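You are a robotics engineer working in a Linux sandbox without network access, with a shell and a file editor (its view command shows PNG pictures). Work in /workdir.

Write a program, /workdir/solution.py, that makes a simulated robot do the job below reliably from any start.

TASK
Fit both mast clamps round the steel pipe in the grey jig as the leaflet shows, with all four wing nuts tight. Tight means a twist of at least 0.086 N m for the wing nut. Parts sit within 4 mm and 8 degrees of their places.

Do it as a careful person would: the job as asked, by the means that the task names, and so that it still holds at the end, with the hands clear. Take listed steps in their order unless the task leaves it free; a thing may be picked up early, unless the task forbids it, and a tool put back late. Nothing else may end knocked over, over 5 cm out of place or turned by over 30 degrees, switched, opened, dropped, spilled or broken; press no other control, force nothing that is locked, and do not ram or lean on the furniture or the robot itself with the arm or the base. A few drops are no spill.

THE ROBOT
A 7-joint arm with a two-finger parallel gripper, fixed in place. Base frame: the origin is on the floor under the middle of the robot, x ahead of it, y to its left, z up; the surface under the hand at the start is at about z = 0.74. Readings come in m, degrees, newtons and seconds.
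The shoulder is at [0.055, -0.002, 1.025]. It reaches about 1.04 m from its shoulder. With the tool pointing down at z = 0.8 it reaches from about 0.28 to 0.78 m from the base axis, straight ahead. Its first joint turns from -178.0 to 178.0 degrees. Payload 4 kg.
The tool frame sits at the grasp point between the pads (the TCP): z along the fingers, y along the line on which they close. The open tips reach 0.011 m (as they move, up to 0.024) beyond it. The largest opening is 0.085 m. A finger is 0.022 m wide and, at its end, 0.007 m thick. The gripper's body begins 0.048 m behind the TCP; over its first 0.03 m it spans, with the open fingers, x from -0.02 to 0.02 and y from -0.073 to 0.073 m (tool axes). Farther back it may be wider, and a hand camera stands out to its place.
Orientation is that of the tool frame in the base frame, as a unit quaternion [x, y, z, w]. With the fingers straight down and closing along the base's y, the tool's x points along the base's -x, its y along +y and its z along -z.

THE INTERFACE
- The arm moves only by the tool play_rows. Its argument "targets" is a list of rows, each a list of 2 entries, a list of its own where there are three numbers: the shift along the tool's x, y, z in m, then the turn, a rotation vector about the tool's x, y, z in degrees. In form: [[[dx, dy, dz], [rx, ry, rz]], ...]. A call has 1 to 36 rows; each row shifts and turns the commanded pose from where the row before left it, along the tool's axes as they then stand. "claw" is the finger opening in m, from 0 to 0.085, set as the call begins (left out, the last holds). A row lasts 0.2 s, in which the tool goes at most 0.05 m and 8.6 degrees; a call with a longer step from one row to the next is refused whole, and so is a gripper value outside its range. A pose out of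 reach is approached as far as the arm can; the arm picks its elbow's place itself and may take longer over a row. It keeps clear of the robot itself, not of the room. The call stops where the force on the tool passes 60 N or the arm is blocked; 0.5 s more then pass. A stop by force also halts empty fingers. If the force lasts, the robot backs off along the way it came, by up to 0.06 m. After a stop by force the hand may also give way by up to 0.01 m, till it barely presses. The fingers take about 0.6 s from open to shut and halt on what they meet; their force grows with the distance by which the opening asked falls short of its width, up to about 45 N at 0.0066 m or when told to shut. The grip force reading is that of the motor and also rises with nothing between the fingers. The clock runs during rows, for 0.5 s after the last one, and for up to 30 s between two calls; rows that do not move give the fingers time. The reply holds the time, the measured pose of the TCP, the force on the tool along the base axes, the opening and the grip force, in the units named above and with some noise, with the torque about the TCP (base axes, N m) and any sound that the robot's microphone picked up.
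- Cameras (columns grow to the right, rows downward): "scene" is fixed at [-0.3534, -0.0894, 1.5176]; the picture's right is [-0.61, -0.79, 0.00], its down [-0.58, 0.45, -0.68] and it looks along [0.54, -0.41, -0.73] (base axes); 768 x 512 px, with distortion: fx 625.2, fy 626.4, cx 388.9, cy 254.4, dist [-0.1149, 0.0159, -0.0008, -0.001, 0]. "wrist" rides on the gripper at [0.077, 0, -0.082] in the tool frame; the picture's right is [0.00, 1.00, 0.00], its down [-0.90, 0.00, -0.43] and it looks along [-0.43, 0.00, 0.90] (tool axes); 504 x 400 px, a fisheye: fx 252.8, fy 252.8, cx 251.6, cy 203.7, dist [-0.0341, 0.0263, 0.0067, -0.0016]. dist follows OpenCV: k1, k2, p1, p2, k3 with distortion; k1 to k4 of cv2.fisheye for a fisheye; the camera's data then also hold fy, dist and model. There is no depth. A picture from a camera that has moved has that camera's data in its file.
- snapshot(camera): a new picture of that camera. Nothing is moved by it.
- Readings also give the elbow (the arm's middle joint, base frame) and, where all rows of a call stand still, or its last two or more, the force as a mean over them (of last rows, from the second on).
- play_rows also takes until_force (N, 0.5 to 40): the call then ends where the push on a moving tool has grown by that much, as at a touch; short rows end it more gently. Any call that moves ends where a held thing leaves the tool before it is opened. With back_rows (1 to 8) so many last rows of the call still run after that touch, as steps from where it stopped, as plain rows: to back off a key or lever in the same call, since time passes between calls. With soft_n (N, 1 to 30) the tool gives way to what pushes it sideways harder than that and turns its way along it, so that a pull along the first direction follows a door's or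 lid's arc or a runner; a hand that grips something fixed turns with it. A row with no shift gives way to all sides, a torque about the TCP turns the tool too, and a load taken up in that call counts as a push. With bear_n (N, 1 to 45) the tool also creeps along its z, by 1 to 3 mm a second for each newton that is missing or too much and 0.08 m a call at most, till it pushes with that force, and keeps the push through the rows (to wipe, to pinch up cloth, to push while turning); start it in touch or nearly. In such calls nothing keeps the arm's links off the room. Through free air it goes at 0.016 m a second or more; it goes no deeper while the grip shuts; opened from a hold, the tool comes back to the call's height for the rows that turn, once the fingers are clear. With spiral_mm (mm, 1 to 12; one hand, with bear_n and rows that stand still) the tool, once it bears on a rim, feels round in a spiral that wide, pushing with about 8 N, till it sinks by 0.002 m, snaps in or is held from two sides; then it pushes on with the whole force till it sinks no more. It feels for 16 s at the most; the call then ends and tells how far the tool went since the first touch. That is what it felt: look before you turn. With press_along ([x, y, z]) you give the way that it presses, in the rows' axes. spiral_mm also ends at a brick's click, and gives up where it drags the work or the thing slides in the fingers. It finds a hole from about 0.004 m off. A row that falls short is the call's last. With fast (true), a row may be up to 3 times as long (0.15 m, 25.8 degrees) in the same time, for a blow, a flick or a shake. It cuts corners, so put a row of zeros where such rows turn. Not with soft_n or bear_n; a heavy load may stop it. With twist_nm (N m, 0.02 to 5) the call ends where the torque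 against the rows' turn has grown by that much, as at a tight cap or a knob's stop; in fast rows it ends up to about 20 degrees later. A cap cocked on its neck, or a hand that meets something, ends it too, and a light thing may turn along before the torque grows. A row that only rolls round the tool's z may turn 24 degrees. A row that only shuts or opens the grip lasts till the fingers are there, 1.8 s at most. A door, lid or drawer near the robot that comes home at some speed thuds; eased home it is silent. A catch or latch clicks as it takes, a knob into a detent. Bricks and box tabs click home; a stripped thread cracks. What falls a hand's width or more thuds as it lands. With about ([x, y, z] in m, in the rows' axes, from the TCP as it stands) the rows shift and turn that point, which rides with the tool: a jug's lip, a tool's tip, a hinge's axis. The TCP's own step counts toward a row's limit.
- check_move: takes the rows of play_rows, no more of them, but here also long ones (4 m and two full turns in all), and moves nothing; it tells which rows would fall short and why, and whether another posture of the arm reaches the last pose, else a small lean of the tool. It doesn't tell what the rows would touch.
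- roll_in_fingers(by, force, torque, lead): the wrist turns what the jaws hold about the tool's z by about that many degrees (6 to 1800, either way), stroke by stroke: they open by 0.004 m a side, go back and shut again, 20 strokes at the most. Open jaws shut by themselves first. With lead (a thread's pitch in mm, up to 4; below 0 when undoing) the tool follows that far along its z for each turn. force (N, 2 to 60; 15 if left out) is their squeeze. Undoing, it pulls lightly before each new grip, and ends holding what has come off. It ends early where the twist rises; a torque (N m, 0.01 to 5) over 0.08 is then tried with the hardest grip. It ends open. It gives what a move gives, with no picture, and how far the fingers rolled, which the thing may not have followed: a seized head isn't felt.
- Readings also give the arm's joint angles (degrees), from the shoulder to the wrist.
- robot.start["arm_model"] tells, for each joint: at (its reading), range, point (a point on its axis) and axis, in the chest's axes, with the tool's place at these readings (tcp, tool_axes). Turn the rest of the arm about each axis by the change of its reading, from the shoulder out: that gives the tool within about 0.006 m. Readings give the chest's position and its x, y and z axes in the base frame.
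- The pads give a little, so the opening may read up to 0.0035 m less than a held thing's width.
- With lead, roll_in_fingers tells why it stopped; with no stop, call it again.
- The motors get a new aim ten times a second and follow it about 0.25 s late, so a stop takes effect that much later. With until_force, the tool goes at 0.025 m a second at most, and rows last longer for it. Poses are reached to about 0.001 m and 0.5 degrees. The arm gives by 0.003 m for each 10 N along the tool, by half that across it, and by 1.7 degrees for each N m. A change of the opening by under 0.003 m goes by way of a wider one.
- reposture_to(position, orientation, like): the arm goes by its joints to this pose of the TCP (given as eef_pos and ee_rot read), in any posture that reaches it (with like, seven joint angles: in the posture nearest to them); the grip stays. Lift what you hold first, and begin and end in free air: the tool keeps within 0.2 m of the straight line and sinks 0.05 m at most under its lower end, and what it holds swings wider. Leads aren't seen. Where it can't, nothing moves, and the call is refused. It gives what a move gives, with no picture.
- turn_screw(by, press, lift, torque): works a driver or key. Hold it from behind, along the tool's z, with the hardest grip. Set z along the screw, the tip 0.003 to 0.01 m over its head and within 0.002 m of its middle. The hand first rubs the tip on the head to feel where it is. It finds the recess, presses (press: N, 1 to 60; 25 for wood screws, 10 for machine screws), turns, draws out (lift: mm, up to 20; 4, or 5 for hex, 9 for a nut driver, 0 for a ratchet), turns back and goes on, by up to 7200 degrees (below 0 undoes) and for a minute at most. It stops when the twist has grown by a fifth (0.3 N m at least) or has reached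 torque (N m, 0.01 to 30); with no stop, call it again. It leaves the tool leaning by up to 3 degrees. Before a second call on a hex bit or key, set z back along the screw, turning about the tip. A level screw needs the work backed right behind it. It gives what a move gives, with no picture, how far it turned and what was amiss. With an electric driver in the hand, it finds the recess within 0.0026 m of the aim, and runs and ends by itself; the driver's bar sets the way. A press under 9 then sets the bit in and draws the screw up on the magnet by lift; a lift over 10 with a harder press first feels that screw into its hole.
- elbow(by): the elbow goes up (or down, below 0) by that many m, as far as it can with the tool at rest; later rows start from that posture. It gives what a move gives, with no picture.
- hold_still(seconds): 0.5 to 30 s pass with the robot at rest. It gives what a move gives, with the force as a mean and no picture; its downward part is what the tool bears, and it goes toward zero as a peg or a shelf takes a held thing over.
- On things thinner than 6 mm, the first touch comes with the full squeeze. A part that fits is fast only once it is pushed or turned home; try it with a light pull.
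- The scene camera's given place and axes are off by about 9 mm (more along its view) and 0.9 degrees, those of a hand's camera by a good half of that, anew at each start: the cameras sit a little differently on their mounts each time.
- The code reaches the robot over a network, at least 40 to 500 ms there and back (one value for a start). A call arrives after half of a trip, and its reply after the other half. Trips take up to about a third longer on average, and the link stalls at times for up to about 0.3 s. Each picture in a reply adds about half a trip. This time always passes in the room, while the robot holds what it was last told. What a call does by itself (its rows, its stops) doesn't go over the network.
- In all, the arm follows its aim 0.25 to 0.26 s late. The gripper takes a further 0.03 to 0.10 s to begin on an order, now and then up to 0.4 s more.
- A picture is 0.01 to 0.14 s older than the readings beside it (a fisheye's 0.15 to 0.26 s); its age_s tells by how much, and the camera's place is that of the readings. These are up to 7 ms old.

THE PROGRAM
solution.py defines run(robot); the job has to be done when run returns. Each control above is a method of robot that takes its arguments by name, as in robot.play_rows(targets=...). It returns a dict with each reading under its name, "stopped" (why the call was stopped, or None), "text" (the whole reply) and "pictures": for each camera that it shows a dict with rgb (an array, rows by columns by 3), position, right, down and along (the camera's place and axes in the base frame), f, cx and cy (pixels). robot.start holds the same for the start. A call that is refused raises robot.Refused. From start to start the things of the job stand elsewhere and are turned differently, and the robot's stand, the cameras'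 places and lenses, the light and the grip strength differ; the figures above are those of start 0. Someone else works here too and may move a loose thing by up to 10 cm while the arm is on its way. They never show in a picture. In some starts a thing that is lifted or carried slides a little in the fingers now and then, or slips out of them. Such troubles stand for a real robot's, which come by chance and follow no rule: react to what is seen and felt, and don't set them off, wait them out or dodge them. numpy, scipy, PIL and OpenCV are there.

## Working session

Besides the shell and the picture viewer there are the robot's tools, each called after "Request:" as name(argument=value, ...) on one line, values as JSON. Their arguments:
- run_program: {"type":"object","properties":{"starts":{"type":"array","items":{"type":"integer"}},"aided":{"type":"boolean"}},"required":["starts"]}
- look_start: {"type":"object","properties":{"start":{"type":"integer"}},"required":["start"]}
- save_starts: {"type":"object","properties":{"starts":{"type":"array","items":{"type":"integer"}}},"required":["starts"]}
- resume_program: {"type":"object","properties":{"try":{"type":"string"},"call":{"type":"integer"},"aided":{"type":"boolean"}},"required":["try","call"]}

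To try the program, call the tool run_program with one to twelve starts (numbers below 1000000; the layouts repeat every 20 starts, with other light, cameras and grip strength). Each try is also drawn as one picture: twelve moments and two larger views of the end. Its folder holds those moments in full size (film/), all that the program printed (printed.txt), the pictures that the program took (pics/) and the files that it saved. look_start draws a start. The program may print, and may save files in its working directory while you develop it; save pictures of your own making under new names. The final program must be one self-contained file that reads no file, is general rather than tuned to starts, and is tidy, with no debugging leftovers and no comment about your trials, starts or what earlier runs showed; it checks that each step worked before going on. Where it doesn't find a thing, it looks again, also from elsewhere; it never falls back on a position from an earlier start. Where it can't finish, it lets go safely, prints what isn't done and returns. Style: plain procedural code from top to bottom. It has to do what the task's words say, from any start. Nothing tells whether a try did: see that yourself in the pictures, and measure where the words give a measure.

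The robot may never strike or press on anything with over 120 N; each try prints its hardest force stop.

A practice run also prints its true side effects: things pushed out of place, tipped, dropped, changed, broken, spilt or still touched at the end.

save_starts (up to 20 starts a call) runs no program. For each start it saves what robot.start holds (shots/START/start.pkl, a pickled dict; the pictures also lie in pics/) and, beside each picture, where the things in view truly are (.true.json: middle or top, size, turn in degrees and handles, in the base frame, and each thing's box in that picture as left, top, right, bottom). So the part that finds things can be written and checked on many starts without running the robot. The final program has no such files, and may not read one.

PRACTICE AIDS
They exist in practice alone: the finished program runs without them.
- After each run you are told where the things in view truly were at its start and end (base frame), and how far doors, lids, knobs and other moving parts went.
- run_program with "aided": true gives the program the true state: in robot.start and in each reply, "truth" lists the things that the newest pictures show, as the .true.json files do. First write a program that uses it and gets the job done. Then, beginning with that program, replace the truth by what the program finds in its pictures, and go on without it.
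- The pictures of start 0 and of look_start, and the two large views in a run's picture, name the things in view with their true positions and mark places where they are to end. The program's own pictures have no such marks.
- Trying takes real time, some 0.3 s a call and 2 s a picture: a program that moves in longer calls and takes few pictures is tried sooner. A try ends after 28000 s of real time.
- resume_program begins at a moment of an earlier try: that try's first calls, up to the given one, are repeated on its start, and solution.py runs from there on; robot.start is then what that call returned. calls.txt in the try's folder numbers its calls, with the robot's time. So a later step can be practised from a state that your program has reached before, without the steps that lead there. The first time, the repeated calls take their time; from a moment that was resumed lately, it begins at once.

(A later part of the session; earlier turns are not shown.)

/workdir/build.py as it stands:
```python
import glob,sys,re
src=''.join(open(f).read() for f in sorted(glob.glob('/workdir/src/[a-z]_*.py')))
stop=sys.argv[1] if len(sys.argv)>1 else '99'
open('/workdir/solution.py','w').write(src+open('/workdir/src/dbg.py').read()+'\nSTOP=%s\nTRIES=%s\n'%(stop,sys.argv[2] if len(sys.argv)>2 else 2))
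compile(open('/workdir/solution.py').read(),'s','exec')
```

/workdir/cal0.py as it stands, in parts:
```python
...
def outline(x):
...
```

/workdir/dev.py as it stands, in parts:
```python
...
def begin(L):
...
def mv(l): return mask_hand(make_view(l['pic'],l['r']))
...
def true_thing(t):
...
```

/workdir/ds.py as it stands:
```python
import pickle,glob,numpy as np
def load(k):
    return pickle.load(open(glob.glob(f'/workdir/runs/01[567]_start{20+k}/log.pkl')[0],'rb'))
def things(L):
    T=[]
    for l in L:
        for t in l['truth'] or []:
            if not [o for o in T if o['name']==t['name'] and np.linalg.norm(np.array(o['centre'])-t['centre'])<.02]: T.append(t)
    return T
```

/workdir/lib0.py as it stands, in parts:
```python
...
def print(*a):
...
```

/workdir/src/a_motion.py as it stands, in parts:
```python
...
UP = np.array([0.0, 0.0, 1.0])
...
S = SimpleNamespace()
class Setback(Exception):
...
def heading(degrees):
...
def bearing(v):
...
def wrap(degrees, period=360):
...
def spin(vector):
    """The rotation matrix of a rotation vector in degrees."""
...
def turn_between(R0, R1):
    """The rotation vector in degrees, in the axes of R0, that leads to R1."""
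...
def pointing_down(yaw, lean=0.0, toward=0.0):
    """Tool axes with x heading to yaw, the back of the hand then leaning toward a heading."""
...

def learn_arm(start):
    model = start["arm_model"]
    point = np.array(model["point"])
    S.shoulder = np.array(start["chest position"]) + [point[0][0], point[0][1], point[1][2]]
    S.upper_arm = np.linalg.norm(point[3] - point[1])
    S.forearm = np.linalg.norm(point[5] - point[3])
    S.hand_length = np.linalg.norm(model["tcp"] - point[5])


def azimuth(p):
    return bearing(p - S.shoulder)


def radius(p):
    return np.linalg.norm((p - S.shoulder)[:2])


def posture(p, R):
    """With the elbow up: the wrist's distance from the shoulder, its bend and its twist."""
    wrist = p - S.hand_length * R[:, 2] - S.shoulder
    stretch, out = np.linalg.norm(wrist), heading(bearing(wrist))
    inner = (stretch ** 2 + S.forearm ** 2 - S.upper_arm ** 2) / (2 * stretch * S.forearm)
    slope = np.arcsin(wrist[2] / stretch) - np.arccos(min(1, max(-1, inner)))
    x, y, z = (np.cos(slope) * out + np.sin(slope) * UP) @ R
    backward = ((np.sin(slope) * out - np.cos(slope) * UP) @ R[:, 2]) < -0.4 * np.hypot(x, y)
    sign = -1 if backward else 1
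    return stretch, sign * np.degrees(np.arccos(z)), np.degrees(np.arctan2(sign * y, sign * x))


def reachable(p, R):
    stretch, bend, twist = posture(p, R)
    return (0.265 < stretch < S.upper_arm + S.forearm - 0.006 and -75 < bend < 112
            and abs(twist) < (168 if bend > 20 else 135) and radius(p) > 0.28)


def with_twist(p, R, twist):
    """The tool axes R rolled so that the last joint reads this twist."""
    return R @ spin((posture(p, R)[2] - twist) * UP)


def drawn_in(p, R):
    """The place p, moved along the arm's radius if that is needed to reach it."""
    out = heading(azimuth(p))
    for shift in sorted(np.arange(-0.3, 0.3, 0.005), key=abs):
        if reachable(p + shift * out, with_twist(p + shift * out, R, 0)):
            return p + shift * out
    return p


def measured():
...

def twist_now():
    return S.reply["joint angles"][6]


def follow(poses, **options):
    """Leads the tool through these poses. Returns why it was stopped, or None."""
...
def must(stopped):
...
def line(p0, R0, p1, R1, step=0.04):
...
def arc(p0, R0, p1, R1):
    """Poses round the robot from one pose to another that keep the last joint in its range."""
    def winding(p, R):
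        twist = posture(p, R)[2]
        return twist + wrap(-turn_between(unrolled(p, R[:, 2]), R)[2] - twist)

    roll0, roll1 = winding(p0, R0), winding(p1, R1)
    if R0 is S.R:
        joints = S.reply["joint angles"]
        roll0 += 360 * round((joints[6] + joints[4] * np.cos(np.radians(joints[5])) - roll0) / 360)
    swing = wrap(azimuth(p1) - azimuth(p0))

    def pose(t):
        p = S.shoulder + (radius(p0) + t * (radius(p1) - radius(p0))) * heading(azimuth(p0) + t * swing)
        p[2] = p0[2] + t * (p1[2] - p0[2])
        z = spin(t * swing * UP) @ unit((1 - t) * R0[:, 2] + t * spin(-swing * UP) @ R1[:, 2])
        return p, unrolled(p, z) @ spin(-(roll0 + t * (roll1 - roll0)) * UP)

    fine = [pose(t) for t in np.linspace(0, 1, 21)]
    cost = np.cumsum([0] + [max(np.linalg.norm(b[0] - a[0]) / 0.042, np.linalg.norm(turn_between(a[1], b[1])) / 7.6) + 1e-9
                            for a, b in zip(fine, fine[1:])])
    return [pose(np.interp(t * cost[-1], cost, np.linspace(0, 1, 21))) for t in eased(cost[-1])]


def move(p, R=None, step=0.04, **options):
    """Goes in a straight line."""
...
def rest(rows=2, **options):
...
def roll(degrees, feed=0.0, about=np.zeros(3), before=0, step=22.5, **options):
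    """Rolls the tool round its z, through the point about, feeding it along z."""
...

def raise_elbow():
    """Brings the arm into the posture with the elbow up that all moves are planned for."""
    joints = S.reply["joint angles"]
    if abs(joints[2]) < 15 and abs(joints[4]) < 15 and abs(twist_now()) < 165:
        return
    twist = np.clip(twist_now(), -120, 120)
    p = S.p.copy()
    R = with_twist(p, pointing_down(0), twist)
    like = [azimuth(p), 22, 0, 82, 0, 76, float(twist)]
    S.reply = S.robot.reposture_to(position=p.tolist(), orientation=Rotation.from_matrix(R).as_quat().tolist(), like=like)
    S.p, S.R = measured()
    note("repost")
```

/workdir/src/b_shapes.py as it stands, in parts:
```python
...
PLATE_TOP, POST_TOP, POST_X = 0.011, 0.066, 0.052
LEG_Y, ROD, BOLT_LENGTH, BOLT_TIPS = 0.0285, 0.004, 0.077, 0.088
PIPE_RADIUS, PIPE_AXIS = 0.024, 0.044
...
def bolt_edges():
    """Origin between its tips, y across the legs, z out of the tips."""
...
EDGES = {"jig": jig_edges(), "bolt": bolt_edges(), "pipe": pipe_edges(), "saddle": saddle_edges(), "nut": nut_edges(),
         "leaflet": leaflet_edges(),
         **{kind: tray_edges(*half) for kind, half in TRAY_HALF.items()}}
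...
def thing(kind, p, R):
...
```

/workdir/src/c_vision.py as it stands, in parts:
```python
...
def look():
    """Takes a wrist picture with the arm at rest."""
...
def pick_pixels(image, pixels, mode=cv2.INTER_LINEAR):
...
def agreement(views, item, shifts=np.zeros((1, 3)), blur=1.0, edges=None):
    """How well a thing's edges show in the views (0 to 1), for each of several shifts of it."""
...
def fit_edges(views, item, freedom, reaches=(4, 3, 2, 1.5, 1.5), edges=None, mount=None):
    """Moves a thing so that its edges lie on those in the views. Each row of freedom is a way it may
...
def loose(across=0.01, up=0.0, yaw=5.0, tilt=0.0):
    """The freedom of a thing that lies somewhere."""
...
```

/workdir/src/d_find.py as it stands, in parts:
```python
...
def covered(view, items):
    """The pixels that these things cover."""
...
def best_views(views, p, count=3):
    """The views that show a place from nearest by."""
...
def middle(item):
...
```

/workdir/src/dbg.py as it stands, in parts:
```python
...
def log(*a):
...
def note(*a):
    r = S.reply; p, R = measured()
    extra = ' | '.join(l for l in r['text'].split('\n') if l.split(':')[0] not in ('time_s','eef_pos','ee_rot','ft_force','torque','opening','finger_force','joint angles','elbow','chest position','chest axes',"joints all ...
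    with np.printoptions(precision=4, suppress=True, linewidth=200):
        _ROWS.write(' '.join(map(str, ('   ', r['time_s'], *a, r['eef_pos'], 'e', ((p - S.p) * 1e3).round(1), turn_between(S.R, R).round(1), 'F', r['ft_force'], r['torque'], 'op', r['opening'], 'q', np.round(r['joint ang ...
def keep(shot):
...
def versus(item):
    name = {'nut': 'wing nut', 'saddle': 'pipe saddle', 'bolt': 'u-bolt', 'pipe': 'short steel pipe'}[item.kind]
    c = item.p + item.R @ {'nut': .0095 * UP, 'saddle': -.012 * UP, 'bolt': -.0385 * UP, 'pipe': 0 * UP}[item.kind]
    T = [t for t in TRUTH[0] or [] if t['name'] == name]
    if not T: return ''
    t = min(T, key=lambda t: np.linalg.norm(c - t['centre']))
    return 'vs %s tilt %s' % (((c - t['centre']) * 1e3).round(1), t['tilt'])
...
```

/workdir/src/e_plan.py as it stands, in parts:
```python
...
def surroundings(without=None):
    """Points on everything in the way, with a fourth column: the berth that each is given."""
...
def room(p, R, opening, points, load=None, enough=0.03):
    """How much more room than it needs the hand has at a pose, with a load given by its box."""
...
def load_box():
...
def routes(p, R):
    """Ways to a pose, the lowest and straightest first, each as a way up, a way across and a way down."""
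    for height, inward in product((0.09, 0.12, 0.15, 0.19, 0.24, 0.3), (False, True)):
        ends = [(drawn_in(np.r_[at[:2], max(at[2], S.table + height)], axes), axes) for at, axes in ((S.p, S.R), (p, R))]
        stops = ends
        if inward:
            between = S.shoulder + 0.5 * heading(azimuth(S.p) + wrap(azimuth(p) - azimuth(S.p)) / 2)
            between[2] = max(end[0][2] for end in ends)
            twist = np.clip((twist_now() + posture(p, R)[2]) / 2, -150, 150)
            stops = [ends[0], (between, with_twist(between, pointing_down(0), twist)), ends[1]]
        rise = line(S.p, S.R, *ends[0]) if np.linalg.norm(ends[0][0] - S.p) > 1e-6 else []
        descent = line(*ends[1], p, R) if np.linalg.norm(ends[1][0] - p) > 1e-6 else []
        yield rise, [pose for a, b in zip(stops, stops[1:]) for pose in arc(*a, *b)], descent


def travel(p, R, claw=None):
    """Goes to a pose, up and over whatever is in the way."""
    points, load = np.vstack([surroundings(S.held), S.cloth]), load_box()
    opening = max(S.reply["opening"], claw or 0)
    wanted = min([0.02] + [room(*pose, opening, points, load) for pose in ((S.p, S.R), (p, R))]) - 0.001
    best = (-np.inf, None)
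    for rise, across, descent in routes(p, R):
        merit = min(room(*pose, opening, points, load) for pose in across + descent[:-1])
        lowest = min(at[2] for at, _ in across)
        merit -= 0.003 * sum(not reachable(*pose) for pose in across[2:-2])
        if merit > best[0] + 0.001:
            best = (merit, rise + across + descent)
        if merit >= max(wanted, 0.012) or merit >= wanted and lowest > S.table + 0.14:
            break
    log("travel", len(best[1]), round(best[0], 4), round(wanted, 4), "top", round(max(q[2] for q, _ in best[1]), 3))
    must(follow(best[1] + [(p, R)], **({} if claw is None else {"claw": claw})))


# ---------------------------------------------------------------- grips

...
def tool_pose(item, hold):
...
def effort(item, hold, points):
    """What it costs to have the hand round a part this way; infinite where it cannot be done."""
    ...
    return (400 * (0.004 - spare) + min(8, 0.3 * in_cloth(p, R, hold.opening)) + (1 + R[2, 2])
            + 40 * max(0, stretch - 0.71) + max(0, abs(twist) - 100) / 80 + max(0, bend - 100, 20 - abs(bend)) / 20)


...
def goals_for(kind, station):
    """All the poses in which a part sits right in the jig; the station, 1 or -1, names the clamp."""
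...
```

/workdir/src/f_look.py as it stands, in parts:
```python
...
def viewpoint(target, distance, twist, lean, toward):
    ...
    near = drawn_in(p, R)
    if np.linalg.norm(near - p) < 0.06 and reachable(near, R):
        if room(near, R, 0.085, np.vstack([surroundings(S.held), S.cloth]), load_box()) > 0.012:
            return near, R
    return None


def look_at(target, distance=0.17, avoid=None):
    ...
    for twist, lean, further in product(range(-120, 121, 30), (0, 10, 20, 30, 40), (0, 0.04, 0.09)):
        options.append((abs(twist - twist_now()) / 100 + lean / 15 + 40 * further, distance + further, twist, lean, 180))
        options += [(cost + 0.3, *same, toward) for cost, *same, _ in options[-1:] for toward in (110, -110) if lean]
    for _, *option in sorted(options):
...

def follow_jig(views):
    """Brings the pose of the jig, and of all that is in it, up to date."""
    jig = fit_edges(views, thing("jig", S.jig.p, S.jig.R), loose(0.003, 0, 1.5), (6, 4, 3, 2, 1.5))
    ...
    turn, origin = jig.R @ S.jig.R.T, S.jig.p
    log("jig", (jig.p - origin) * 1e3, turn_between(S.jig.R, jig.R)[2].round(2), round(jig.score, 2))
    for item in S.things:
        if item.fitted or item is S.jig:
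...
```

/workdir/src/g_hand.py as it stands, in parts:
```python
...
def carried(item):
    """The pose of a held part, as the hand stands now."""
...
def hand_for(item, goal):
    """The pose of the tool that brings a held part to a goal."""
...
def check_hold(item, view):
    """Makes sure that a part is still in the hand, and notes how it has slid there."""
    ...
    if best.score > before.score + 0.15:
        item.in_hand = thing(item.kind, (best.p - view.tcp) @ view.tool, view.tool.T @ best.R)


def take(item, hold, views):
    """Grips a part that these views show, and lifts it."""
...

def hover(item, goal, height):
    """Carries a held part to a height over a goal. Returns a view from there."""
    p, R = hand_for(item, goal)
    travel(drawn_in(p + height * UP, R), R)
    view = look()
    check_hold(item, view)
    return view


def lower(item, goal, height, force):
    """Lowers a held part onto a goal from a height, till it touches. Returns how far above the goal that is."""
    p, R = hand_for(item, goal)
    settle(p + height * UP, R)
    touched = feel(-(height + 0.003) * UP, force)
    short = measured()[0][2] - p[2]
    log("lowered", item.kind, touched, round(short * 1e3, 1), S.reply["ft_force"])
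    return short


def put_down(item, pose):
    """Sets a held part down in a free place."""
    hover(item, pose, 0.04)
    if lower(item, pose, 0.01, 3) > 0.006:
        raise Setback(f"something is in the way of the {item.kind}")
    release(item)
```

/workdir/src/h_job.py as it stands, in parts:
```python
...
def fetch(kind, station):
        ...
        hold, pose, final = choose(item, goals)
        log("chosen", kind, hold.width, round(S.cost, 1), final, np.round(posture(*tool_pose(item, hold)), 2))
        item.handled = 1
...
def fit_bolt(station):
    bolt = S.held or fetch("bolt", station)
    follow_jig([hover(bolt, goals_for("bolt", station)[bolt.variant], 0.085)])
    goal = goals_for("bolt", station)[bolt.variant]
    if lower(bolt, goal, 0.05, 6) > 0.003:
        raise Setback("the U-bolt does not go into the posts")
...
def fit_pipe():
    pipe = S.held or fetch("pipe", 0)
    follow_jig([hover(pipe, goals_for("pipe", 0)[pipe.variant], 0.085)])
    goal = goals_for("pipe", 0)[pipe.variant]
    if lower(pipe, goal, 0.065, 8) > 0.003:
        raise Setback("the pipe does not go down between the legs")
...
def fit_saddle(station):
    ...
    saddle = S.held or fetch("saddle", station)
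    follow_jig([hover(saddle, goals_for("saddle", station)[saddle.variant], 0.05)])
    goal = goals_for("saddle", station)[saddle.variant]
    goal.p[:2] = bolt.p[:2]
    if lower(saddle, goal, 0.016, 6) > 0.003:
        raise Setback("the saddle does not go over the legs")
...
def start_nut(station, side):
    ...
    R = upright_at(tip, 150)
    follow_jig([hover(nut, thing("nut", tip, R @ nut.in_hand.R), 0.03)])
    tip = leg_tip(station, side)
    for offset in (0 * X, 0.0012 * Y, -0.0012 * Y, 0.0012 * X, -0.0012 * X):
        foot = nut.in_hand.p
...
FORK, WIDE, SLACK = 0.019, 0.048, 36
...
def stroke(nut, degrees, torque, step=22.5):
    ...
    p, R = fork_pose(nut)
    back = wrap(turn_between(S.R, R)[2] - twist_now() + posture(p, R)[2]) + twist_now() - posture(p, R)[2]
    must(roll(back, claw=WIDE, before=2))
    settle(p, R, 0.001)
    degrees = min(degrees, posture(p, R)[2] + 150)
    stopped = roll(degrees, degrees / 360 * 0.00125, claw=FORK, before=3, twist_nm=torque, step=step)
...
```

```bash
cd /workdir && ls runs; ls -la runs/01[567]_start2[0-3]/
python -c "
from ds import *
L=load(0); print(len(L), L[0]['pic'].keys())"
```

```text
002_start0
003_start0
004_start0
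005_start0
006_start0
007_start0
008_start0
009_start0
010_start0
011_start0
012_start0
013_start0
014_start0
015_start23
015_start25
016_start20
016_start21
016_start22
016_start24
016_start26
016_start27
016_start28
016_start29
016_start30
017_start31
017_start32
017_start33
017_start34
017_start35
017_start36
017_start37
017_start38
017_start39
018_start20
018_start21
018_start22
018_start23
019_start20
020_start20
020_start22
runs/015_start23/:
total 21156
drwxr-xr-x  2 agent agent     4096 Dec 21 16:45 .
drwxr-xr-x 42 agent agent     4096 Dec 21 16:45 ..
-rw-r--r--  1 agent agent     1137 Jan  1  1970 calls.txt
-rw-r--r--  1 agent agent  1566431 Jan  1  1970 film.png
-rw-r--r--  1 agent agent 20055063 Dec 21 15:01 log.pkl
-rw-r--r--  1 agent agent     9191 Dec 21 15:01 out.txt
-rw-r--r--  1 agent agent        0 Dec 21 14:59 printed.txt
-rw-r--r--  1 agent agent    11610 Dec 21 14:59 solution.py

runs/016_start20/:
total 20996
drwxr-xr-x  2 agent agent     4096 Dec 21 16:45 .
drwxr-xr-x 42 agent agent     4096 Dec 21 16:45 ..
-rw-r--r--  1 agent agent     1119 Jan  1  1970 calls.txt
-rw-r--r--  1 agent agent  1407358 Jan  1  1970 film.png
-rw-r--r--  1 agent agent 20052365 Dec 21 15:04 log.pkl
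-rw-r--r--  1 agent agent     9211 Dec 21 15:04 out.txt
-rw-r--r--  1 agent agent        0 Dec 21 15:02 printed.txt
-rw-r--r--  1 agent agent    11610 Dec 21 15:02 solution.py

runs/016_start21/:
total 21144
drwxr-xr-x  2 agent agent     4096 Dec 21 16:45 .
drwxr-xr-x 42 agent agent     4096 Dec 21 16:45 ..
-rw-r--r--  1 agent agent     1139 Jan  1  1970 calls.txt
-rw-r--r--  1 agent agent  1555720 Jan  1  1970 film.png
-rw-r--r--  1 agent agent 20055080 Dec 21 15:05 log.pkl
-rw-r--r--  1 agent agent     9141 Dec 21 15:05 out.txt
-rw-r--r--  1 agent agent        0 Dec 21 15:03 printed.txt
-rw-r--r--  1 agent agent    11610 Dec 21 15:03 solution.py

runs/016_start22/:
total 21096
drwxr-xr-x  2 agent agent     4096 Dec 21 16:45 .
drwxr-xr-x 42 agent agent     4096 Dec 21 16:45 ..
-rw-r--r--  1 agent agent     1115 Jan  1  1970 calls.txt
-rw-r--r--  1 agent agent  1509996 Jan  1  1970 film.png
-rw-r--r--  1 agent agent 20052078 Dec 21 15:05 log.pkl
-rw-r--r--  1 agent agent     9182 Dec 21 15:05 out.txt
-rw-r--r--  1 agent agent        0 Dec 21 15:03 printed.txt
-rw-r--r--  1 agent agent    11610 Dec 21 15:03 solution.py
31 dict_keys(['position', 'right', 'down', 'along', 'f', 'cx', 'cy', 'fy', 'dist', 'model', 'age_s', 'rgb'])
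```

```bash
cd /workdir && cat t13.py | head -30; python - <<'E'
from ds import *
import pickle
L=load(0); T=things(L)
for t in T:
    if t['name'] in('u-bolt','pipe saddle','wing nut','short steel pipe'): print(t)
print(type(pickle.load(open('mounts.pkl','rb'))))
for i,l in enumerate(L): print(i,l['r']['eef_pos'],[k for k in l if k not in('pic','r','truth')])
E
```

```text
from dev import *
import sys,time
M=pickle.load(open('mounts.pkl','rb'))
for k in map(int,sys.argv[1:]):
    L=load(k); begin(L); S.table=.74; S.things=[]; T=things(L); t0=time.time()
    S.middle=azimuth(M[k][1].p) if hasattr(M[k][1],'p') else None
    S.mount=M[k][0]; S.calibrated=True; V=[mv(l) for l in L if l['name'] in('survey',)]; learn_wood(V)
    VA=V+[mv(l) for l in L if l['name'] in('jig',)]
    for kind,n in (('leaflet',1),('jig',1),('pipe',1),('saddle',2),('bolt',2),('nut',4)):
        if kind=='pipe': S.things+=find(V,'tray',2)
        S.things+=find(VA,kind,n,besides=[t for t in S.things if (t.kind=='leaflet' or LOOKS[t.kind][0]==LOOKS[kind][0])])
    S.things=[t for t in S.things if t.kind!='tray']
    S.things+=find_trays(VA,[t for t in S.things if t.kind=='bolt'])
    VC=[mv(l) for l in L if l.get('thing')]
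    for i,t in enumerate(S.things):
        if t.kind in('nut','saddle','pipe','bolt'): S.things[i]=sharpen(best_views(VC+VA,t.p,2),t)
    map_table(VA)
    TT=[t for t in map(true_thing,T) if t]
    o='%d n=%d cloth=%d '%(k,len(S.things),len(S.cloth))
    for f in S.things:
        c=[t for t in TT if t.kind==f.kind]
        if c: o+=' %s%.1f'%(f.kind[0],min(np.linalg.norm(t.p-f.p) for t in c)*1e3)
    print(o,'%.0fs'%(time.time()-t0),flush=True)
    pickle.dump((S.things,S.cloth,S.bare,S.middle),open(f'pics/world{k}.pkl','wb'))
{'name': 'short steel pipe', 'centre': [0.449, -0.653, 0.77], 'size': [0.18, 0.048, 0.048], 'yaw': -170.0, 'tilt': 8, 'foot_top_z': [0.743, 0.797]}
{'name': 'u-bolt', 'centre': [0.483, -0.545, 0.758], 'size': [0.008, 0.066, 0.077], 'yaw': 100.0, 'tilt': 90, 'foot_top_z': [0.754, 0.762]}
{'name': 'pipe saddle', 'centre': [-0.113, -0.641, 0.756], 'size': [0.028, 0.082, 0.024], 'yaw': -34.0, 'tilt': 0, 'foot_top_z': [0.744, 0.768]}
{'name': 'u-bolt', 'centre': [0.38, -0.563, 0.758], 'size': [0.008, 0.066, 0.077], 'yaw': 100.0, 'tilt': 90, 'foot_top_z': [0.754, 0.762]}
{'name': 'pipe saddle', 'centre': [-0.045, -0.403, 0.752], 'size': [0.028, 0.082, 0.024], 'yaw': 54.0, 'tilt': 0, 'foot_top_z': [0.74, 0.764]}
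{'name': 'wing nut', 'centre': [0.004, -0.477, 0.75], 'size': [0.038, 0.016, 0.019], 'yaw': 99.0, 'tilt': 0, 'foot_top_z': [0.74, 0.759]}
{'name': 'wing nut', 'centre': [-0.094, -0.47, 0.75], 'size': [0.038, 0.016, 0.019], 'yaw': 13.0, 'tilt': 0, 'foot_top_z': [0.74, 0.759]}
{'name': 'wing nut', 'centre': [0.008, -0.708, 0.75], 'size': [0.038, 0.016, 0.019], 'yaw': -143.0, 'tilt': 0, 'foot_top_z': [0.74, 0.759]}
{'name': 'wing nut', 'centre': [-0.188, -0.626, 0.754], 'size': [0.038, 0.016, 0.019], 'yaw': -93.0, 'tilt': 0, 'foot_top_z': [0.744, 0.763]}
<class 'list'>
0 [-0.164, -0.3388, 1.0413] ['name']
1 [-0.164, -0.3388, 1.0413] ['name']
2 [-0.164, -0.3388, 1.0413] ['name']
3 [0.3676, -0.3548, 1.0206] ['name']
4 [0.1492, -0.4609, 1.0199] ['name']
5 [-0.0776, -0.4493, 1.0198] ['name']
6 [-0.2362, -0.364, 1.02] ['name']
7 [0.1834, -0.5414, 0.8675] ['name']
8 [0.1254, -0.5436, 0.9082] ['name']
9 [0.2287, -0.612, 0.85] ['name']
10 [0.1287, -0.4793, 0.8498] ['name']
11 [0.223, -0.4785, 0.8996] ['name']
12 [0.1697, -0.5054, 0.8683] ['name']
13 [0.1499, -0.5414, 0.9078] ['name']
14 [-0.1588, -0.5552, 0.8713] ['name', 'thing']
15 [-0.1154, -0.6539, 0.8208] ['name', 'thing']
16 [-0.0693, -0.3981, 0.8667] ['name', 'thing']
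17 [-0.1227, -0.3983, 0.8174] ['name', 'thing']
18 [-0.0919, -0.5671, 0.8731] ['name', 'thing']
19 [-0.1865, -0.6202, 0.8234] ['name', 'thing']
20 [-0.0258, -0.3277, 0.8695] ['name', 'thing']
21 [-0.1196, -0.384, 0.8198] ['name', 'thing']
22 [0.0127, -0.3997, 0.8676] ['name', 'thing']
23 [-0.0384, -0.4123, 0.8174] ['name', 'thing']
24 [0.0133, -0.6318, 0.8679] ['name', 'thing']
25 [-0.0367, -0.6454, 0.8175] ['name', 'thing']
26 [0.3427, -0.4949, 0.876] ['name', 'thing']
27 [0.3077, -0.5348, 0.8255] ['name', 'thing']
28 [0.4102, -0.5863, 0.8872] ['name', 'thing']
29 [0.4363, -0.4837, 0.8759] ['name', 'thing']
30 [0.5435, -0.4971, 0.826] ['name', 'thing']
```

```bash
cd /workdir && cat > t20.py <<'E'
from dev import *
import sys
M=pickle.load(open('mounts.pkl','rb'))
res={}
variants=[(ly,ln,rod) for ly in(.0285,.029) for ln in(.076,.077) for rod in (.0038,.004)]
for k in (0,1,2,3,4,6,7,9):
    L=load(k); begin(L); S.table=.74; S.things=[]; T=things(L)
    S.mount=M[k][0]; S.calibrated=True
    VC=[mv(l) for l in L if l.get('thing')]
    for t in T:
        if t['name']!='u-bolt': continue
        for v in variants:
            LEG_Y,BOLT_LENGTH,ROD=v; E=bolt_edges()
            b=true_thing(t); b.p=b.p+(BOLT_LENGTH/2-.0385)*b.R[:,2]; p0,R0=b.p.copy(),b.R.copy()
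            V=best_views(VC,middle(b),3)
            fit_edges(V,b,loose(.003,.003,5,5),(3,2,1.5,1.5),E)
            c=b.p-BOLT_LENGTH/2*b.R[:,2]
            res.setdefault(v,[]).append(np.r_[b.score*100,(c-t['centre'])@R0*1e3,turn_between(R0,b.R)])
for v,r in res.items(): print(v,np.mean(r,0),np.std(r,0))
E
python t20.py
```

```text
(0.0285, 0.076, 0.0038) [94.12 -0.69 -0.17  0.92 -0.24 -0.8  -0.3 ] [1.43 0.42 0.37 0.23 0.95 0.86 0.54]
(0.0285, 0.076, 0.004) [94.12 -0.69 -0.17  0.92 -0.24 -0.8  -0.3 ] [1.43 0.42 0.37 0.23 0.95 0.86 0.54]
(0.0285, 0.077, 0.0038) [94.09 -0.68 -0.17  0.42 -0.24 -0.85 -0.29] [1.43 0.43 0.37 0.23 0.96 0.85 0.52]
(0.0285, 0.077, 0.004) [94.09 -0.68 -0.17  0.42 -0.24 -0.85 -0.29] [1.43 0.43 0.37 0.23 0.96 0.85 0.52]
(0.029, 0.076, 0.0038) [94.12 -0.69 -0.17  0.92 -0.24 -0.8  -0.3 ] [1.43 0.42 0.37 0.23 0.95 0.86 0.54]
(0.029, 0.076, 0.004) [94.12 -0.69 -0.17  0.92 -0.24 -0.8  -0.3 ] [1.43 0.42 0.37 0.23 0.95 0.86 0.54]
(0.029, 0.077, 0.0038) [94.09 -0.68 -0.17  0.42 -0.24 -0.85 -0.29] [1.43 0.43 0.37 0.23 0.96 0.85 0.52]
(0.029, 0.077, 0.004) [94.09 -0.68 -0.17  0.42 -0.24 -0.85 -0.29] [1.43 0.43 0.37 0.23 0.96 0.85 0.52]
```

```bash
cd /workdir && sed -i 's/LEG_Y,BOLT_LENGTH,ROD=v; E=/LEG_Y,BOLT_LENGTH,ROD=v; dev.LEG_Y,dev.BOLT_LENGTH,dev.ROD=v; E=/; s/^import sys/import sys,dev/; s/for ln in(.076,.077)/for ln in(.076,.077,.078)/' t20.py && python t20.py
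```

```text
(0.0285, 0.076, 0.0038) [94.99 -0.45 -0.16  0.17 -0.23 -0.54 -0.14] [0.48 0.38 0.33 0.22 0.39 0.63 0.5 ]
(0.0285, 0.076, 0.004) [94.21 -0.36 -0.17 -0.02 -0.16 -0.09 -0.23] [0.64 0.29 0.36 0.24 0.42 1.29 0.59]
(0.0285, 0.077, 0.0038) [94.89 -0.59 -0.19  0.58 -0.42 -0.41  0.03] [1.03 0.63 0.32 0.33 0.55 0.72 0.54]
(0.0285, 0.077, 0.004) [94.09 -0.68 -0.17  0.42 -0.24 -0.85 -0.29] [1.43 0.43 0.37 0.23 0.96 0.85 0.52]
(0.0285, 0.078, 0.0038) [91.49 -0.27 -0.17  1.26 -0.34 -0.4  -0.12] [1.98 0.53 0.34 0.22 0.44 0.51 0.58]
(0.0285, 0.078, 0.004) [91.58 -0.33 -0.18  1.03 -0.32 -0.34 -0.28] [2.26 0.51 0.35 0.2  0.82 0.84 0.51]
(0.029, 0.076, 0.0038) [94.67 -0.99 -0.11  0.23 -0.08 -1.15 -0.07] [0.45 0.44 0.39 0.2  0.44 0.63 1.38]
(0.029, 0.076, 0.004) [93.87 -0.97 -0.15  0.09 -0.13 -1.16 -0.19] [0.53 0.45 0.37 0.19 0.45 0.69 1.24]
(0.029, 0.077, 0.0038) [94.88 -1.37 -0.14  0.48 -0.1  -0.79 -0.04] [0.71 0.69 0.42 0.3  0.6  0.6  1.37]
(0.029, 0.077, 0.004) [94.12 -1.58 -0.13  0.37  0.1  -1.43  0.09] [1.   0.65 0.39 0.25 0.67 1.04 1.13]
(0.029, 0.078, 0.0038) [92.58 -1.09 -0.12  1.03 -0.15 -0.97 -0.06] [1.93 0.65 0.42 0.5  0.68 0.62 1.24]
(0.029, 0.078, 0.004) [92.73 -1.39 -0.16  0.98  0.25 -1.49 -0.01] [1.65 0.75 0.38 0.25 0.69 1.11 1.21]
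```

```bash
cd /workdir && python - <<'E'
s=open('src/a_motion.py').read()
a=s.index('def learn_arm'); b=s.index('def drawn_in')
s=s[:a]+'''def learn_arm(start):
    S.arm, S.chest = start["arm_model"], np.array(start["chest position"])
    point = np.array(S.arm["point"])
    S.shoulder = S.chest + [point[0][0], point[0][1], point[1][2]]
    S.upper_arm = np.linalg.norm(point[3] - point[1])
    S.forearm = np.linalg.norm(point[5] - point[3])
    S.hand_length = np.linalg.norm(S.arm["tcp"] - point[5])


def azimuth(p):
    return bearing(p - S.shoulder)


def radius(p):
    return np.linalg.norm((p - S.shoulder)[:2])


def forward(joints):
    """The pose of the tool at these joint angles."""
    p, R = np.array(S.arm["tcp"]), np.array(S.arm["tool_axes"]).T
    for point, axis, angle in list(zip(S.arm["point"], S.arm["axis"], joints - np.array(S.arm["at"])))[::-1]:
        turn = spin(angle * np.array(axis))
        p, R = point + turn @ (p - point), turn @ R
    return S.chest + p, R


def posture(p, R):
    """The joint angles that reach a pose with the elbow up. The last three are the wrist's swing, bend and twist."""
    wrist = p - S.hand_length * R[:, 2] - S.shoulder
    stretch, out = np.linalg.norm(wrist), heading(bearing(wrist))
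    rise = np.arcsin(wrist[2] / stretch)
    upper, lower = (np.arccos(min(1, max(-1, (stretch ** 2 + a ** 2 - b ** 2) / (2 * stretch * a))))
                    for a, b in ((S.upper_arm, S.forearm), (S.forearm, S.upper_arm)))
    x, y, z = (np.cos(rise - lower) * out + np.sin(rise - lower) * UP) @ R
    inward = (np.sin(rise - lower) * out - np.cos(rise - lower) * UP) @ R[:, 2]
    sideways = out[1] * R[0, 2] - out[0] * R[1, 2]
    sign = -1 if inward < -0.4 * np.hypot(x, y) else 1
    return np.degrees([np.arctan2(out[1], out[0]), np.pi / 2 - rise - upper, 0, upper + lower,
                       np.arctan2(sign * sideways, sign * inward), sign * np.arccos(z), np.arctan2(sign * y, sign * x)])


def twist_at(p, R):
    return posture(p, R)[6]


def reachable(p, R):
    *_, elbow, _, bend, twist = posture(p, R)
    return 15 < elbow < 141 and -75 < bend < 112 and abs(twist) < (168 if bend > 20 else 135) and radius(p) > 0.28


def well_bent(joints):
    """Whether the wrist is so far from straight that a move from or to here cannot flip it over."""
    return joints[5] > 18 and abs(joints[4]) < 80


def with_twist(p, R, twist):
    """The tool axes R rolled so that the last joint reads this twist."""
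    return R @ spin((twist_at(p, R) - twist) * UP)


'''+s[b:]
s=s.replace('''def twist_now():
    return S.reply["joint angles"][6]
''','''def joints_now():
    return np.array(S.reply["joint angles"])
''')
s=s.replace('''        twist = posture(p, R)[2]
        return twist + wrap''','''        twist = twist_at(p, R)
        return twist + wrap''')
s=s.replace('''        joints = S.reply["joint angles"]
        roll0''','''        joints = joints_now()
        roll0''')
a=s.index('def raise_elbow')
s=s[:a]+'''def raise_elbow():
    """Undoes the drift of the elbow, with the tool at rest."""
    if abs(joints_now()[2]) > 20 and joints_now()[1] > 12:
        S.reply = S.robot.elbow(by=0.3)
        note("elbow")


def reposture(p, R):
    """Goes to a pose by the joints."""
    S.reply = S.robot.reposture_to(position=p.tolist(), orientation=Rotation.from_matrix(R).as_quat().tolist(),
                                   like=posture(p, R).tolist())
    S.p, S.R = measured()
    note("reposture", ((S.p - p) * 1e3).round(1))
    must(S.reply["stopped"])
'''
open('src/a_motion.py','w').write(s)

s=open('src/b_shapes.py').read()
s=s.replace('0.0285, 0.004, 0.077, 0.088','0.0285, 0.0039, 0.0763, 0.0877')
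open('src/b_shapes.py','w').write(s)

s=open('src/e_plan.py').read()
s=s.replace('(twist_now() + posture(p, R)[2]) / 2','(twist_at(S.p, S.R) + twist_at(p, R)) / 2')
a=s.index('def travel'); b=s.index('# ---------------------------------------------------------------- grips')
s=s[:a]+'''def clearance(poses, opening):
    points, load = np.vstack([surroundings(S.held), S.cloth]), load_box()
    return min(room(*pose, opening, points, load) for pose in poses)


def go_over(p, R, claw):
    """Goes to a pose, up and over whatever is in the way."""
    opening = max(S.reply["opening"], claw or 0)
    wanted = min(0.02, clearance([(S.p, S.R), (p, R)], opening)) - 0.001
    best = (-np.inf, None)
    for rise, across, descent in routes(p, R):
        merit = clearance(across + descent[:-1], opening)
        merit -= 0.003 * sum(not (reachable(*pose) and posture(*pose)[5] > 12) for pose in across[2:-2])
        if merit > best[0] + 0.001:
            best = (merit, rise + across + descent)
        if merit >= max(wanted, 0.012) or merit >= wanted and min(at[2] for at, _ in across) > S.table + 0.14:
            break
    log("travel", len(best[1]), round(best[0], 4), round(wanted, 4), "top", round(max(q[2] for q, _ in best[1]), 3))
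    must(follow(best[1] + [(p, R)], **({} if claw is None else {"claw": claw})))


def perch(joints):
    """An upright pose with a well bent wrist, from which the way by the joints to this posture is free."""
    p, R = forward(joints)
    options = []
    for height, reach in product((0.15, 0.2, 0.26), (0.52, 0.44)):
        at = np.r_[(S.shoulder + reach * heading(azimuth(p)))[:2], S.table + height]
        axes = with_twist(at, pointing_down(0), np.clip(wrap(joints[6] + joints[4] * np.cos(np.radians(joints[5]))), -120, 120))
        way = [forward(between) for between in np.linspace(posture(at, axes), joints, 12)]
        options.append((clearance(way, S.reply["opening"]) - 0.03 * height, at, axes))
    log("perch", np.round([o[0] for o in options], 3))
    return max(options, key=lambda option: option[0])[1:]


def travel(p, R, claw=None):
    """Goes to a pose. Where the wrist has to pass through straight, it does so by the joints, in free air."""
    raise_elbow()
    if not well_bent(joints_now()):
        if S.p[2] < S.table + 0.09:
            move(drawn_in(S.p + 0.04 * UP, S.R), step=0.02)
        reposture(*perch(joints_now()))
    if well_bent(posture(p, R)):
        return go_over(p, R, claw)
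    above = drawn_in(np.r_[p[:2], max(p[2], S.table + 0.085)], R)
    go_over(*perch(posture(above, R)), claw)
    raise_elbow()
    reposture(above, R)
    must(follow(line(S.p, S.R, p, R) + [(p, R)]))


'''+s[b:]
s=s.replace('''    stretch, bend, twist = posture(p, R)
''','''    *_, elbow, _, bend, twist = posture(p, R)
''').replace('40 * max(0, stretch - 0.71)','max(0, 30 - elbow) / 20')
open('src/e_plan.py','w').write(s)

s=open('src/f_look.py').read()
s=s.replace('''    if np.linalg.norm(near - p) < 0.06 and reachable(near, R):
        if room(near, R, 0.085, np.vstack([surroundings(S.held), S.cloth]), load_box()) > 0.012:
            return near, R
''','''    if np.linalg.norm(near - p) < 0.06 and reachable(near, R) and well_bent(posture(near, R)):
        if clearance([(near, R)], 0.085) > 0.012:
            return near, R
''').replace('abs(twist - twist_now())','abs(twist - twist_at(S.p, S.R))')
s=s.replace('''        options += [(cost + 0.3, *same, toward) for cost, *same, _ in options[-1:] for toward in (110, -110) if lean]''',
'''        options += [(cost + 0.3, *same, toward) for cost, *same, _ in options[-1:] for toward in (110, -110, 0) if lean]''')
open('src/f_look.py','w').write(s)

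s=open('src/h_job.py').read()
s=s.replace('''    back = wrap(turn_between(S.R, R)[2] - twist_now() + posture(p, R)[2]) + twist_now() - posture(p, R)[2]
    must(roll(back, claw=WIDE, before=2))''','''    must(roll(twist_at(S.p, S.R) - twist_at(p, R), claw=WIDE, before=2))''').replace('posture(p, R)[2] + 150','twist_at(p, R) + 150')
s=s.replace('''    raise_elbow()
    legs''','''    S.things, S.cloth = [], np.zeros((0, 4))
    legs''').replace('np.round(posture(*tool_pose(item, hold)), 2)','posture(*tool_pose(item, hold)).round()')
open('src/h_job.py','w').write(s)
s=open('src/dbg.py').read()
s=s.replace('np.round(posture(p, R), 2)','posture(p, R).round().astype(int)')
open('src/dbg.py','w').write(s)
E
cat > t21.py <<'E'
from dev import *
for k in range(0,20,3):
    st=pickle.load(open(f'shots/{k}/start.pkl','rb')); learn_arm(st)
    rng=np.random.default_rng(k); E=[]
    for _ in range(200):
        q=np.array([rng.uniform(-90,90),rng.uniform(5,70),0,rng.uniform(25,135),rng.uniform(-75,75),rng.choice([-1,1])*rng.uniform(20,70),rng.uniform(-160,160)])
        p,R=forward(q); e=posture(p,R)-q; p2,R2=forward(posture(p,R)); E.append(np.r_[e,np.linalg.norm(p2-p)*1e3])
    print(k,np.round(st['joint angles']),np.round(st['chest axes'][0],4),np.percentile(np.abs(E),95,axis=0))
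E
python t21.py
```

```text
0 [ -64.   23.    1.   81.   -0.   76. -115.] [ 1. -0.  0.] [0.28 0.01 0.   0.1  0.47 0.13 0.44 1.55]
3 [  48.   33.   93.   87.  -33.   94. -137.] [1. 0. 0.] [  0.21   0.05   0.     0.12 179.87  74.38 180.09   1.29]
6 [ -0.  18. -37.  90.  11.  76. 142.] [1. 0. 0.] [  0.25   0.03   0.     0.08 179.86  96.62 179.87   1.46]
9 [ -23.   27.   24.   73.  -11.   82. -134.] [1. 0. 0.] [0.23 0.03 0.   0.07 0.42 0.11 0.42 1.34]
12 [ 53.  18.  -0.  85.   0.  77. 127.] [1. 0. 0.] [  0.25   0.02   0.     0.07 179.89  74.35 180.09   1.36]
15 [ 28.  26. -14.  74.   6.  81. 139.] [1. 0. 0.] [  0.24   0.03   0.     0.07 179.71  55.05 179.84   1.33]
18 [  -1.   13.   24.   85.   -5.   83. -155.] [1. 0. 0.] [  0.24   0.03   0.     0.06 179.81  53.83 179.85   1.41]
```

```bash
cd /workdir && python - <<'E'
s=open('src/g_hand.py').read()
s=s.replace('''        item.in_hand = thing(item.kind, (best.p - view.tcp) @ view.tool, view.tool.T @ best.R)
''','''        item.in_hand = thing(item.kind, (best.p - view.tcp) @ view.tool, view.tool.T @ best.R)
    view.free = view.free * (1 - covered(view, [carried(item)]))
    item.view = view
''')
a=s.index('def hover'); b=s.index('def lower')
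s=s[:a]+'''def hover(item, goal, height):
    """Carries a held part to a height over a goal."""
    p, R = hand_for(item, goal)
    travel(drawn_in(p + height * UP, R), R)
    check_hold(item, look())


def watch_jig(item, goal, height):
    """Carries a held part near a goal, to where the jig shows past it, and finds the jig anew."""
    p, R = hand_for(item, goal)
    options = []
    for shift in [0 * X] + [0.06 * heading(a) for a in range(0, 360, 45)]:
        at = drawn_in(p + height * UP + shift, R)
        view = SimpleNamespace(lens=item.view.lens, tcp=at, axes=R @ item.view.tool.T @ item.view.axes)
        shown = pick_pixels(item.view.free, outline(view, S.jig, EDGES["jig"])[1], cv2.INTER_NEAREST).mean()
        free = reachable(at, R) and clearance([(at, R)], S.reply["opening"]) > 0.01
        options.append((min(shown, 0.7) - 3 * np.linalg.norm(shift) + free, at))
    log("watch", np.round([o[0] for o in options], 2))
    travel(max(options, key=lambda option: option[0])[1], R)
    check_hold(item, look())
    follow_jig([item.view], 0.05)


'''+s[b:]
open('src/g_hand.py','w').write(s)

s=open('src/f_look.py').read()
s=s.replace('''def follow_jig(views):
    """Brings the pose of the jig, and of all that is in it, up to date."""''','''def follow_jig(views, gain=0.0):
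    """Brings the pose of the jig, and of all that is in it, up to date, if its edges then match better by gain."""''')
s=s.replace('''round(jig.score, 2))
    for item in S.things:''','''round(jig.score, 2), round(agreement(views, S.jig)[0], 2))
    if jig.score < agreement(views, S.jig)[0] + gain:
        return
    for item in S.things:''')
open('src/f_look.py','w').write(s)

s=open('src/h_job.py').read()
s=s.replace('''    follow_jig([hover(bolt, goals_for("bolt", station)[bolt.variant], 0.085)])
    goal = goals_for("bolt", station)[bolt.variant]
''','''    watch_jig(bolt, goals_for("bolt", station)[bolt.variant], 0.085)
    goal = goals_for("bolt", station)[bolt.variant]
    hover(bolt, goal, 0.07)
''')
s=s.replace('''    follow_jig([hover(pipe, goals_for("pipe", 0)[pipe.variant], 0.085)])
    goal = goals_for("pipe", 0)[pipe.variant]
''','''    watch_jig(pipe, goals_for("pipe", 0)[pipe.variant], 0.09)
    goal = goals_for("pipe", 0)[pipe.variant]
    hover(pipe, goal, 0.085)
''').replace('lower(pipe, goal, 0.065, 8) > 0.003','lower(pipe, goal, 0.07, 8) > 0.005')
s=s.replace('''    follow_jig([hover(saddle, goals_for("saddle", station)[saddle.variant], 0.05)])
    goal = goals_for("saddle", station)[saddle.variant]
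    goal.p[:2] = bolt.p[:2]
''','''    watch_jig(saddle, goals_for("saddle", station)[saddle.variant], 0.055)
    goal = goals_for("saddle", station)[saddle.variant]
    goal.p[:2] = bolt.p[:2]
    hover(saddle, goal, 0.045)
''')
s=s.replace('''    follow_jig([hover(nut, thing("nut", tip, R @ nut.in_hand.R), 0.03)])
''','''    hover(nut, thing("nut", tip, R @ nut.in_hand.R), 0.03)
    follow_jig([nut.view], 0.08)
''')
open('src/h_job.py','w').write(s)
s=open('src/dbg.py').read()
s=s.replace("-.0385 * UP","-.038 * UP")
open('src/dbg.py','w').write(s)
E
python build.py 99 2
```

```text
(no output)
```

Request:
run_program(starts=[20,22,23,25,34], aided=true)

```text
start 20: the program ran to its end; ended at 1505 s after 721 calls; force stops 0; side effects: none; picture: runs/021_start20/film.png
truly, at the start (base frame, m): grey clamp jig middle [0.159, -0.514, 0.773], turned 143.0 degrees; short steel pipe middle [0.449, -0.653, 0.77], turned -170.0 degrees; u-bolt middle [0.483, -0.545, 0.758], turned 100.0 degrees; pipe saddle middle [-0.113, -0.641, 0.756], turned -34.0 degrees; u-bolt middle [0.38, -0.563, 0.758], turned 100.0 degrees; pipe saddle middle [-0.045, -0.403, 0.752], turned 54.0 degrees; wing nut middle [0.004, -0.477, 0.75], turned 99.0 degrees; wing nut middle [-0.094, -0.47, 0.75], turned 13.0 degrees; wing nut middle [0.008, -0.708, 0.75], turned -143.0 degrees; wing nut middle [-0.188, -0.626, 0.754], turned -93.0 degrees; red saddle tray middle [-0.13, -0.608, 0.746], turned 180.0 degrees
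truly, at the end (base frame, m): grey clamp jig middle [0.159, -0.514, 0.773], turned 143.0 degrees; short steel pipe middle [0.144, -0.503, 0.784], turned 143.0 degrees; u-bolt middle [0.2, -0.546, 0.79], turned -38.0 degrees; pipe saddle middle [0.2, -0.545, 0.807], turned -37.0 degrees; u-bolt middle [0.117, -0.483, 0.79], turned 142.0 degrees; pipe saddle middle [0.117, -0.483, 0.807], turned -37.0 degrees; wing nut middle [0.099, -0.506, 0.829], turned 99.0 degrees; wing nut middle [0.135, -0.461, 0.829], turned 147.0 degrees; wing nut middle [0.218, -0.524, 0.829], turned 121.0 degrees; wing nut middle [0.182, -0.568, 0.829], turned -70.0 degrees; red pipe tray middle [0.439, -0.599, 0.749], turned -170.0 degrees; mast clamps leaflet middle [0.155, -0.838, 0.873], turned 180.0 degrees; red saddle tray middle [-0.13, -0.608, 0.746], turned 180.0 degrees
506.0 no way to grip the saddle
end 1504.8

start 22: the program ran to its end; ended at 1551 s after 790 calls; force stops 0; side effects: none; picture: runs/021_start22/film.png
truly, at the start (base frame, m): grey clamp jig middle [0.52, -0.143, 0.773], turned 154.0 degrees; short steel pipe middle [0.695, 0.194, 0.77], turned -84.0 degrees; u-bolt middle [0.59, 0.235, 0.758], turned -174.0 degrees; pipe saddle middle [0.709, -0.105, 0.752], turned 23.0 degrees; u-bolt middle [0.6, 0.132, 0.758], turned -174.0 degrees; pipe saddle middle [0.463, -0.358, 0.752], turned 157.0 degrees; wing nut middle [0.628, 0.017, 0.75], turned -124.0 degrees; wing nut middle [0.525, -0.277, 0.75], turned 127.0 degrees; wing nut middle [0.788, -0.442, 0.75], turned -105.0 degrees; wing nut middle [0.557, -0.529, 0.75], turned 1.0 degrees; red pipe tray middle [0.64, 0.188, 0.749], turned -84.0 degrees
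truly, at the end (base frame, m): grey clamp jig middle [0.52, -0.143, 0.773], turned 154.0 degrees; short steel pipe middle [0.517, -0.141, 0.784], turned 154.0 degrees; u-bolt middle [0.567, -0.166, 0.79], turned 154.0 degrees; pipe saddle middle [0.566, -0.165, 0.807], turned 154.0 degrees; u-bolt middle [0.473, -0.12, 0.79], turned 154.0 degrees; pipe saddle middle [0.473, -0.119, 0.807], turned -26.0 degrees; wing nut middle [0.486, -0.094, 0.828], turned -92.0 degrees; wing nut middle [0.461, -0.145, 0.829], turned -7.0 degrees; wing nut middle [0.579, -0.141, 0.829], turned 120.0 degrees; wing nut middle [0.554, -0.192, 0.829], turned -4.0 degrees; red saddle tray middle [0.658, -0.38, 0.746], turned -90.0 degrees; mast clamps leaflet middle [0.884, -0.168, 0.873], turned -92.0 degrees; red pipe tray middle [0.641, 0.188, 0.749], turned -84.0 degrees
end 1550.6

start 23: the program ran to its end; ended at 165 s after 90 calls; force stops 0; side effects: u bolt is still touched; picture: runs/021_start23/film.png
truly, at the start (base frame, m): grey clamp jig middle [0.54, 0.133, 0.773], turned -178.0 degrees; short steel pipe middle [0.693, 0.335, 0.77], turned -92.0 degrees; u-bolt middle [0.594, 0.389, 0.758], turned 178.0 degrees; pipe saddle middle [0.592, -0.389, 0.752], turned 91.0 degrees; u-bolt middle [0.591, 0.285, 0.758], turned 178.0 degrees; pipe saddle middle [0.673, -0.257, 0.756], turned -100.0 degrees; wing nut middle [0.622, -0.029, 0.75], turned -84.0 degrees; wing nut middle [0.81, -0.211, 0.75], turned 95.0 degrees; wing nut middle [0.5, -0.048, 0.75], turned -72.0 degrees; wing nut middle [0.727, 0.009, 0.75], turned -144.0 degrees; red pipe tray middle [0.639, 0.336, 0.749], turned -92.0 degrees
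truly, at the end (base frame, m): grey clamp jig middle [0.54, 0.133, 0.773], turned -178.0 degrees; short steel pipe middle [0.693, 0.335, 0.77], turned -92.0 degrees; u-bolt middle [0.594, 0.389, 0.758], turned 179.0 degrees; pipe saddle middle [0.592, -0.389, 0.752], turned 91.0 degrees; u-bolt middle [0.589, 0.288, 0.833], turned 77.0 degrees; pipe saddle middle [0.673, -0.257, 0.756], turned -100.0 degrees; wing nut middle [0.622, -0.029, 0.75], turned -84.0 degrees; wing nut middle [0.81, -0.211, 0.75], turned 95.0 degrees; wing nut middle [0.5, -0.048, 0.75], turned -72.0 degrees; wing nut middle [0.727, 0.009, 0.75], turned -144.0 degrees; red pipe tray middle [0.639, 0.336, 0.749], turned -92.0 degrees; teal t-shirt middle [0.777, 0.569, 0.777]; mast clamps leaflet middle [0.89, 0.064, 0.873], turned -94.0 degrees
^^^^^^^^^^^^^^^^^^^^^^^^^^^^^^^^
                                   like=posture(p, R).tolist())
                                   ^^^^^^^^^^^^^^^^^^^^^^^^^^^^
           ~~~~~~~~~~~~^^
Refused: it found no way there; nothing moved

start 25: the program ran to its end; ended at 1013 s after 563 calls; force stops 0; side effects: wing nut is still touched; picture: runs/021_start25/film.png
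truly, at the start (base frame, m): grey clamp jig middle [0.749, 0.036, 0.773], turned -70.0 degrees; short steel pipe middle [0.804, 0.296, 0.77], turned -86.0 degrees; u-bolt middle [0.7, 0.34, 0.758], turned -176.0 degrees; pipe saddle middle [0.84, -0.237, 0.756], turned 33.0 degrees; u-bolt middle [0.708, 0.237, 0.758], turned -176.0 degrees; pipe saddle middle [0.856, -0.378, 0.754], turned 100.0 degrees; wing nut middle [0.612, -0.316, 0.75], turned 134.0 degrees; wing nut middle [0.683, -0.162, 0.75], turned 21.0 degrees; wing nut middle [0.601, -0.263, 0.75], turned -165.0 degrees; wing nut middle [0.646, -0.395, 0.75], turned 76.0 degrees
truly, at the end (base frame, m): grey clamp jig middle [0.749, 0.036, 0.773], turned -70.0 degrees; short steel pipe middle [0.749, 0.036, 0.784], turned 110.0 degrees; u-bolt middle [0.767, -0.013, 0.79], turned -70.0 degrees; pipe saddle middle [0.732, 0.085, 0.807], turned 110.0 degrees; u-bolt middle [0.732, 0.085, 0.79], turned -71.0 degrees; pipe saddle middle [0.767, -0.013, 0.807], turned 110.0 degrees; wing nut middle [0.759, 0.094, 0.828], turned -171.0 degrees; wing nut middle [0.741, -0.023, 0.965], turned 149.0 degrees; wing nut middle [0.705, 0.075, 0.83], turned 70.0 degrees; wing nut middle [0.646, -0.395, 0.75], turned 76.0 degrees; mast clamps leaflet middle [0.986, 0.069, 0.873], turned -90.0 degrees; red saddle tray middle [0.757, -0.28, 0.746], turned -90.0 degrees; red pipe tray middle [0.749, 0.292, 0.749], turned -86.0 degrees
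381.8 a move was stopped: stopped in row 1: the held thing left the tool; the commanded pose is now the measured one
1000.2 the nut is not in the hand as it should be
1008.2 the nut is not in the hand as it should be
Not done: fit_nut
end 1012.4

start 34: the program ran to its end; ended at 1305 s after 644 calls; force stops 0; side effects: wing nut is still touched; picture: runs/021_start34/film.png
truly, at the start (base frame, m): grey clamp jig middle [0.317, 0.356, 0.773], turned 131.0 degrees; short steel pipe middle [0.092, 0.527, 0.764], turned 151.0 degrees; u-bolt middle [0.126, 0.684, 0.758], turned -135.0 degrees; pipe saddle middle [0.423, 0.236, 0.754], turned 143.0 degrees; u-bolt middle [0.199, 0.61, 0.758], turned -135.0 degrees; pipe saddle middle [0.677, 0.309, 0.755], turned 131.0 degrees; wing nut middle [0.66, 0.211, 0.754], turned -115.0 degrees; wing nut middle [0.641, 0.098, 0.75], turned -141.0 degrees; wing nut middle [0.51, 0.369, 0.75], turned 82.0 degrees; wing nut middle [0.488, 0.206, 0.75], turned -14.0 degrees; red saddle tray middle [0.593, 0.267, 0.746], turned -45.0 degrees
truly, at the end (base frame, m): grey clamp jig middle [0.318, 0.356, 0.773], turned 131.0 degrees; short steel pipe middle [0.317, 0.356, 0.784], turned 131.0 degrees; u-bolt middle [0.351, 0.316, 0.79], turned 131.0 degrees; pipe saddle middle [0.283, 0.395, 0.807], turned 131.0 degrees; u-bolt middle [0.283, 0.394, 0.79], turned 131.0 degrees; pipe saddle middle [0.351, 0.315, 0.807], turned 131.0 degrees; wing nut middle [0.371, 0.333, 0.967], turned 17.0 degrees; wing nut middle [0.33, 0.297, 0.828], turned 139.0 degrees; wing nut middle [0.305, 0.413, 0.829], turned 133.0 degrees; wing nut middle [0.261, 0.376, 0.829], turned -54.0 degrees; red saddle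 tray middle [0.593, 0.268, 0.746], turned -45.0 degrees; mast clamps leaflet middle [0.58, 0.614, 0.873], turned -47.0 degrees
1288.2 the nut is not in the hand as it should be
1299.6 the nut is not in the hand as it should be
Not done: fit_nut
end 1304.7
```

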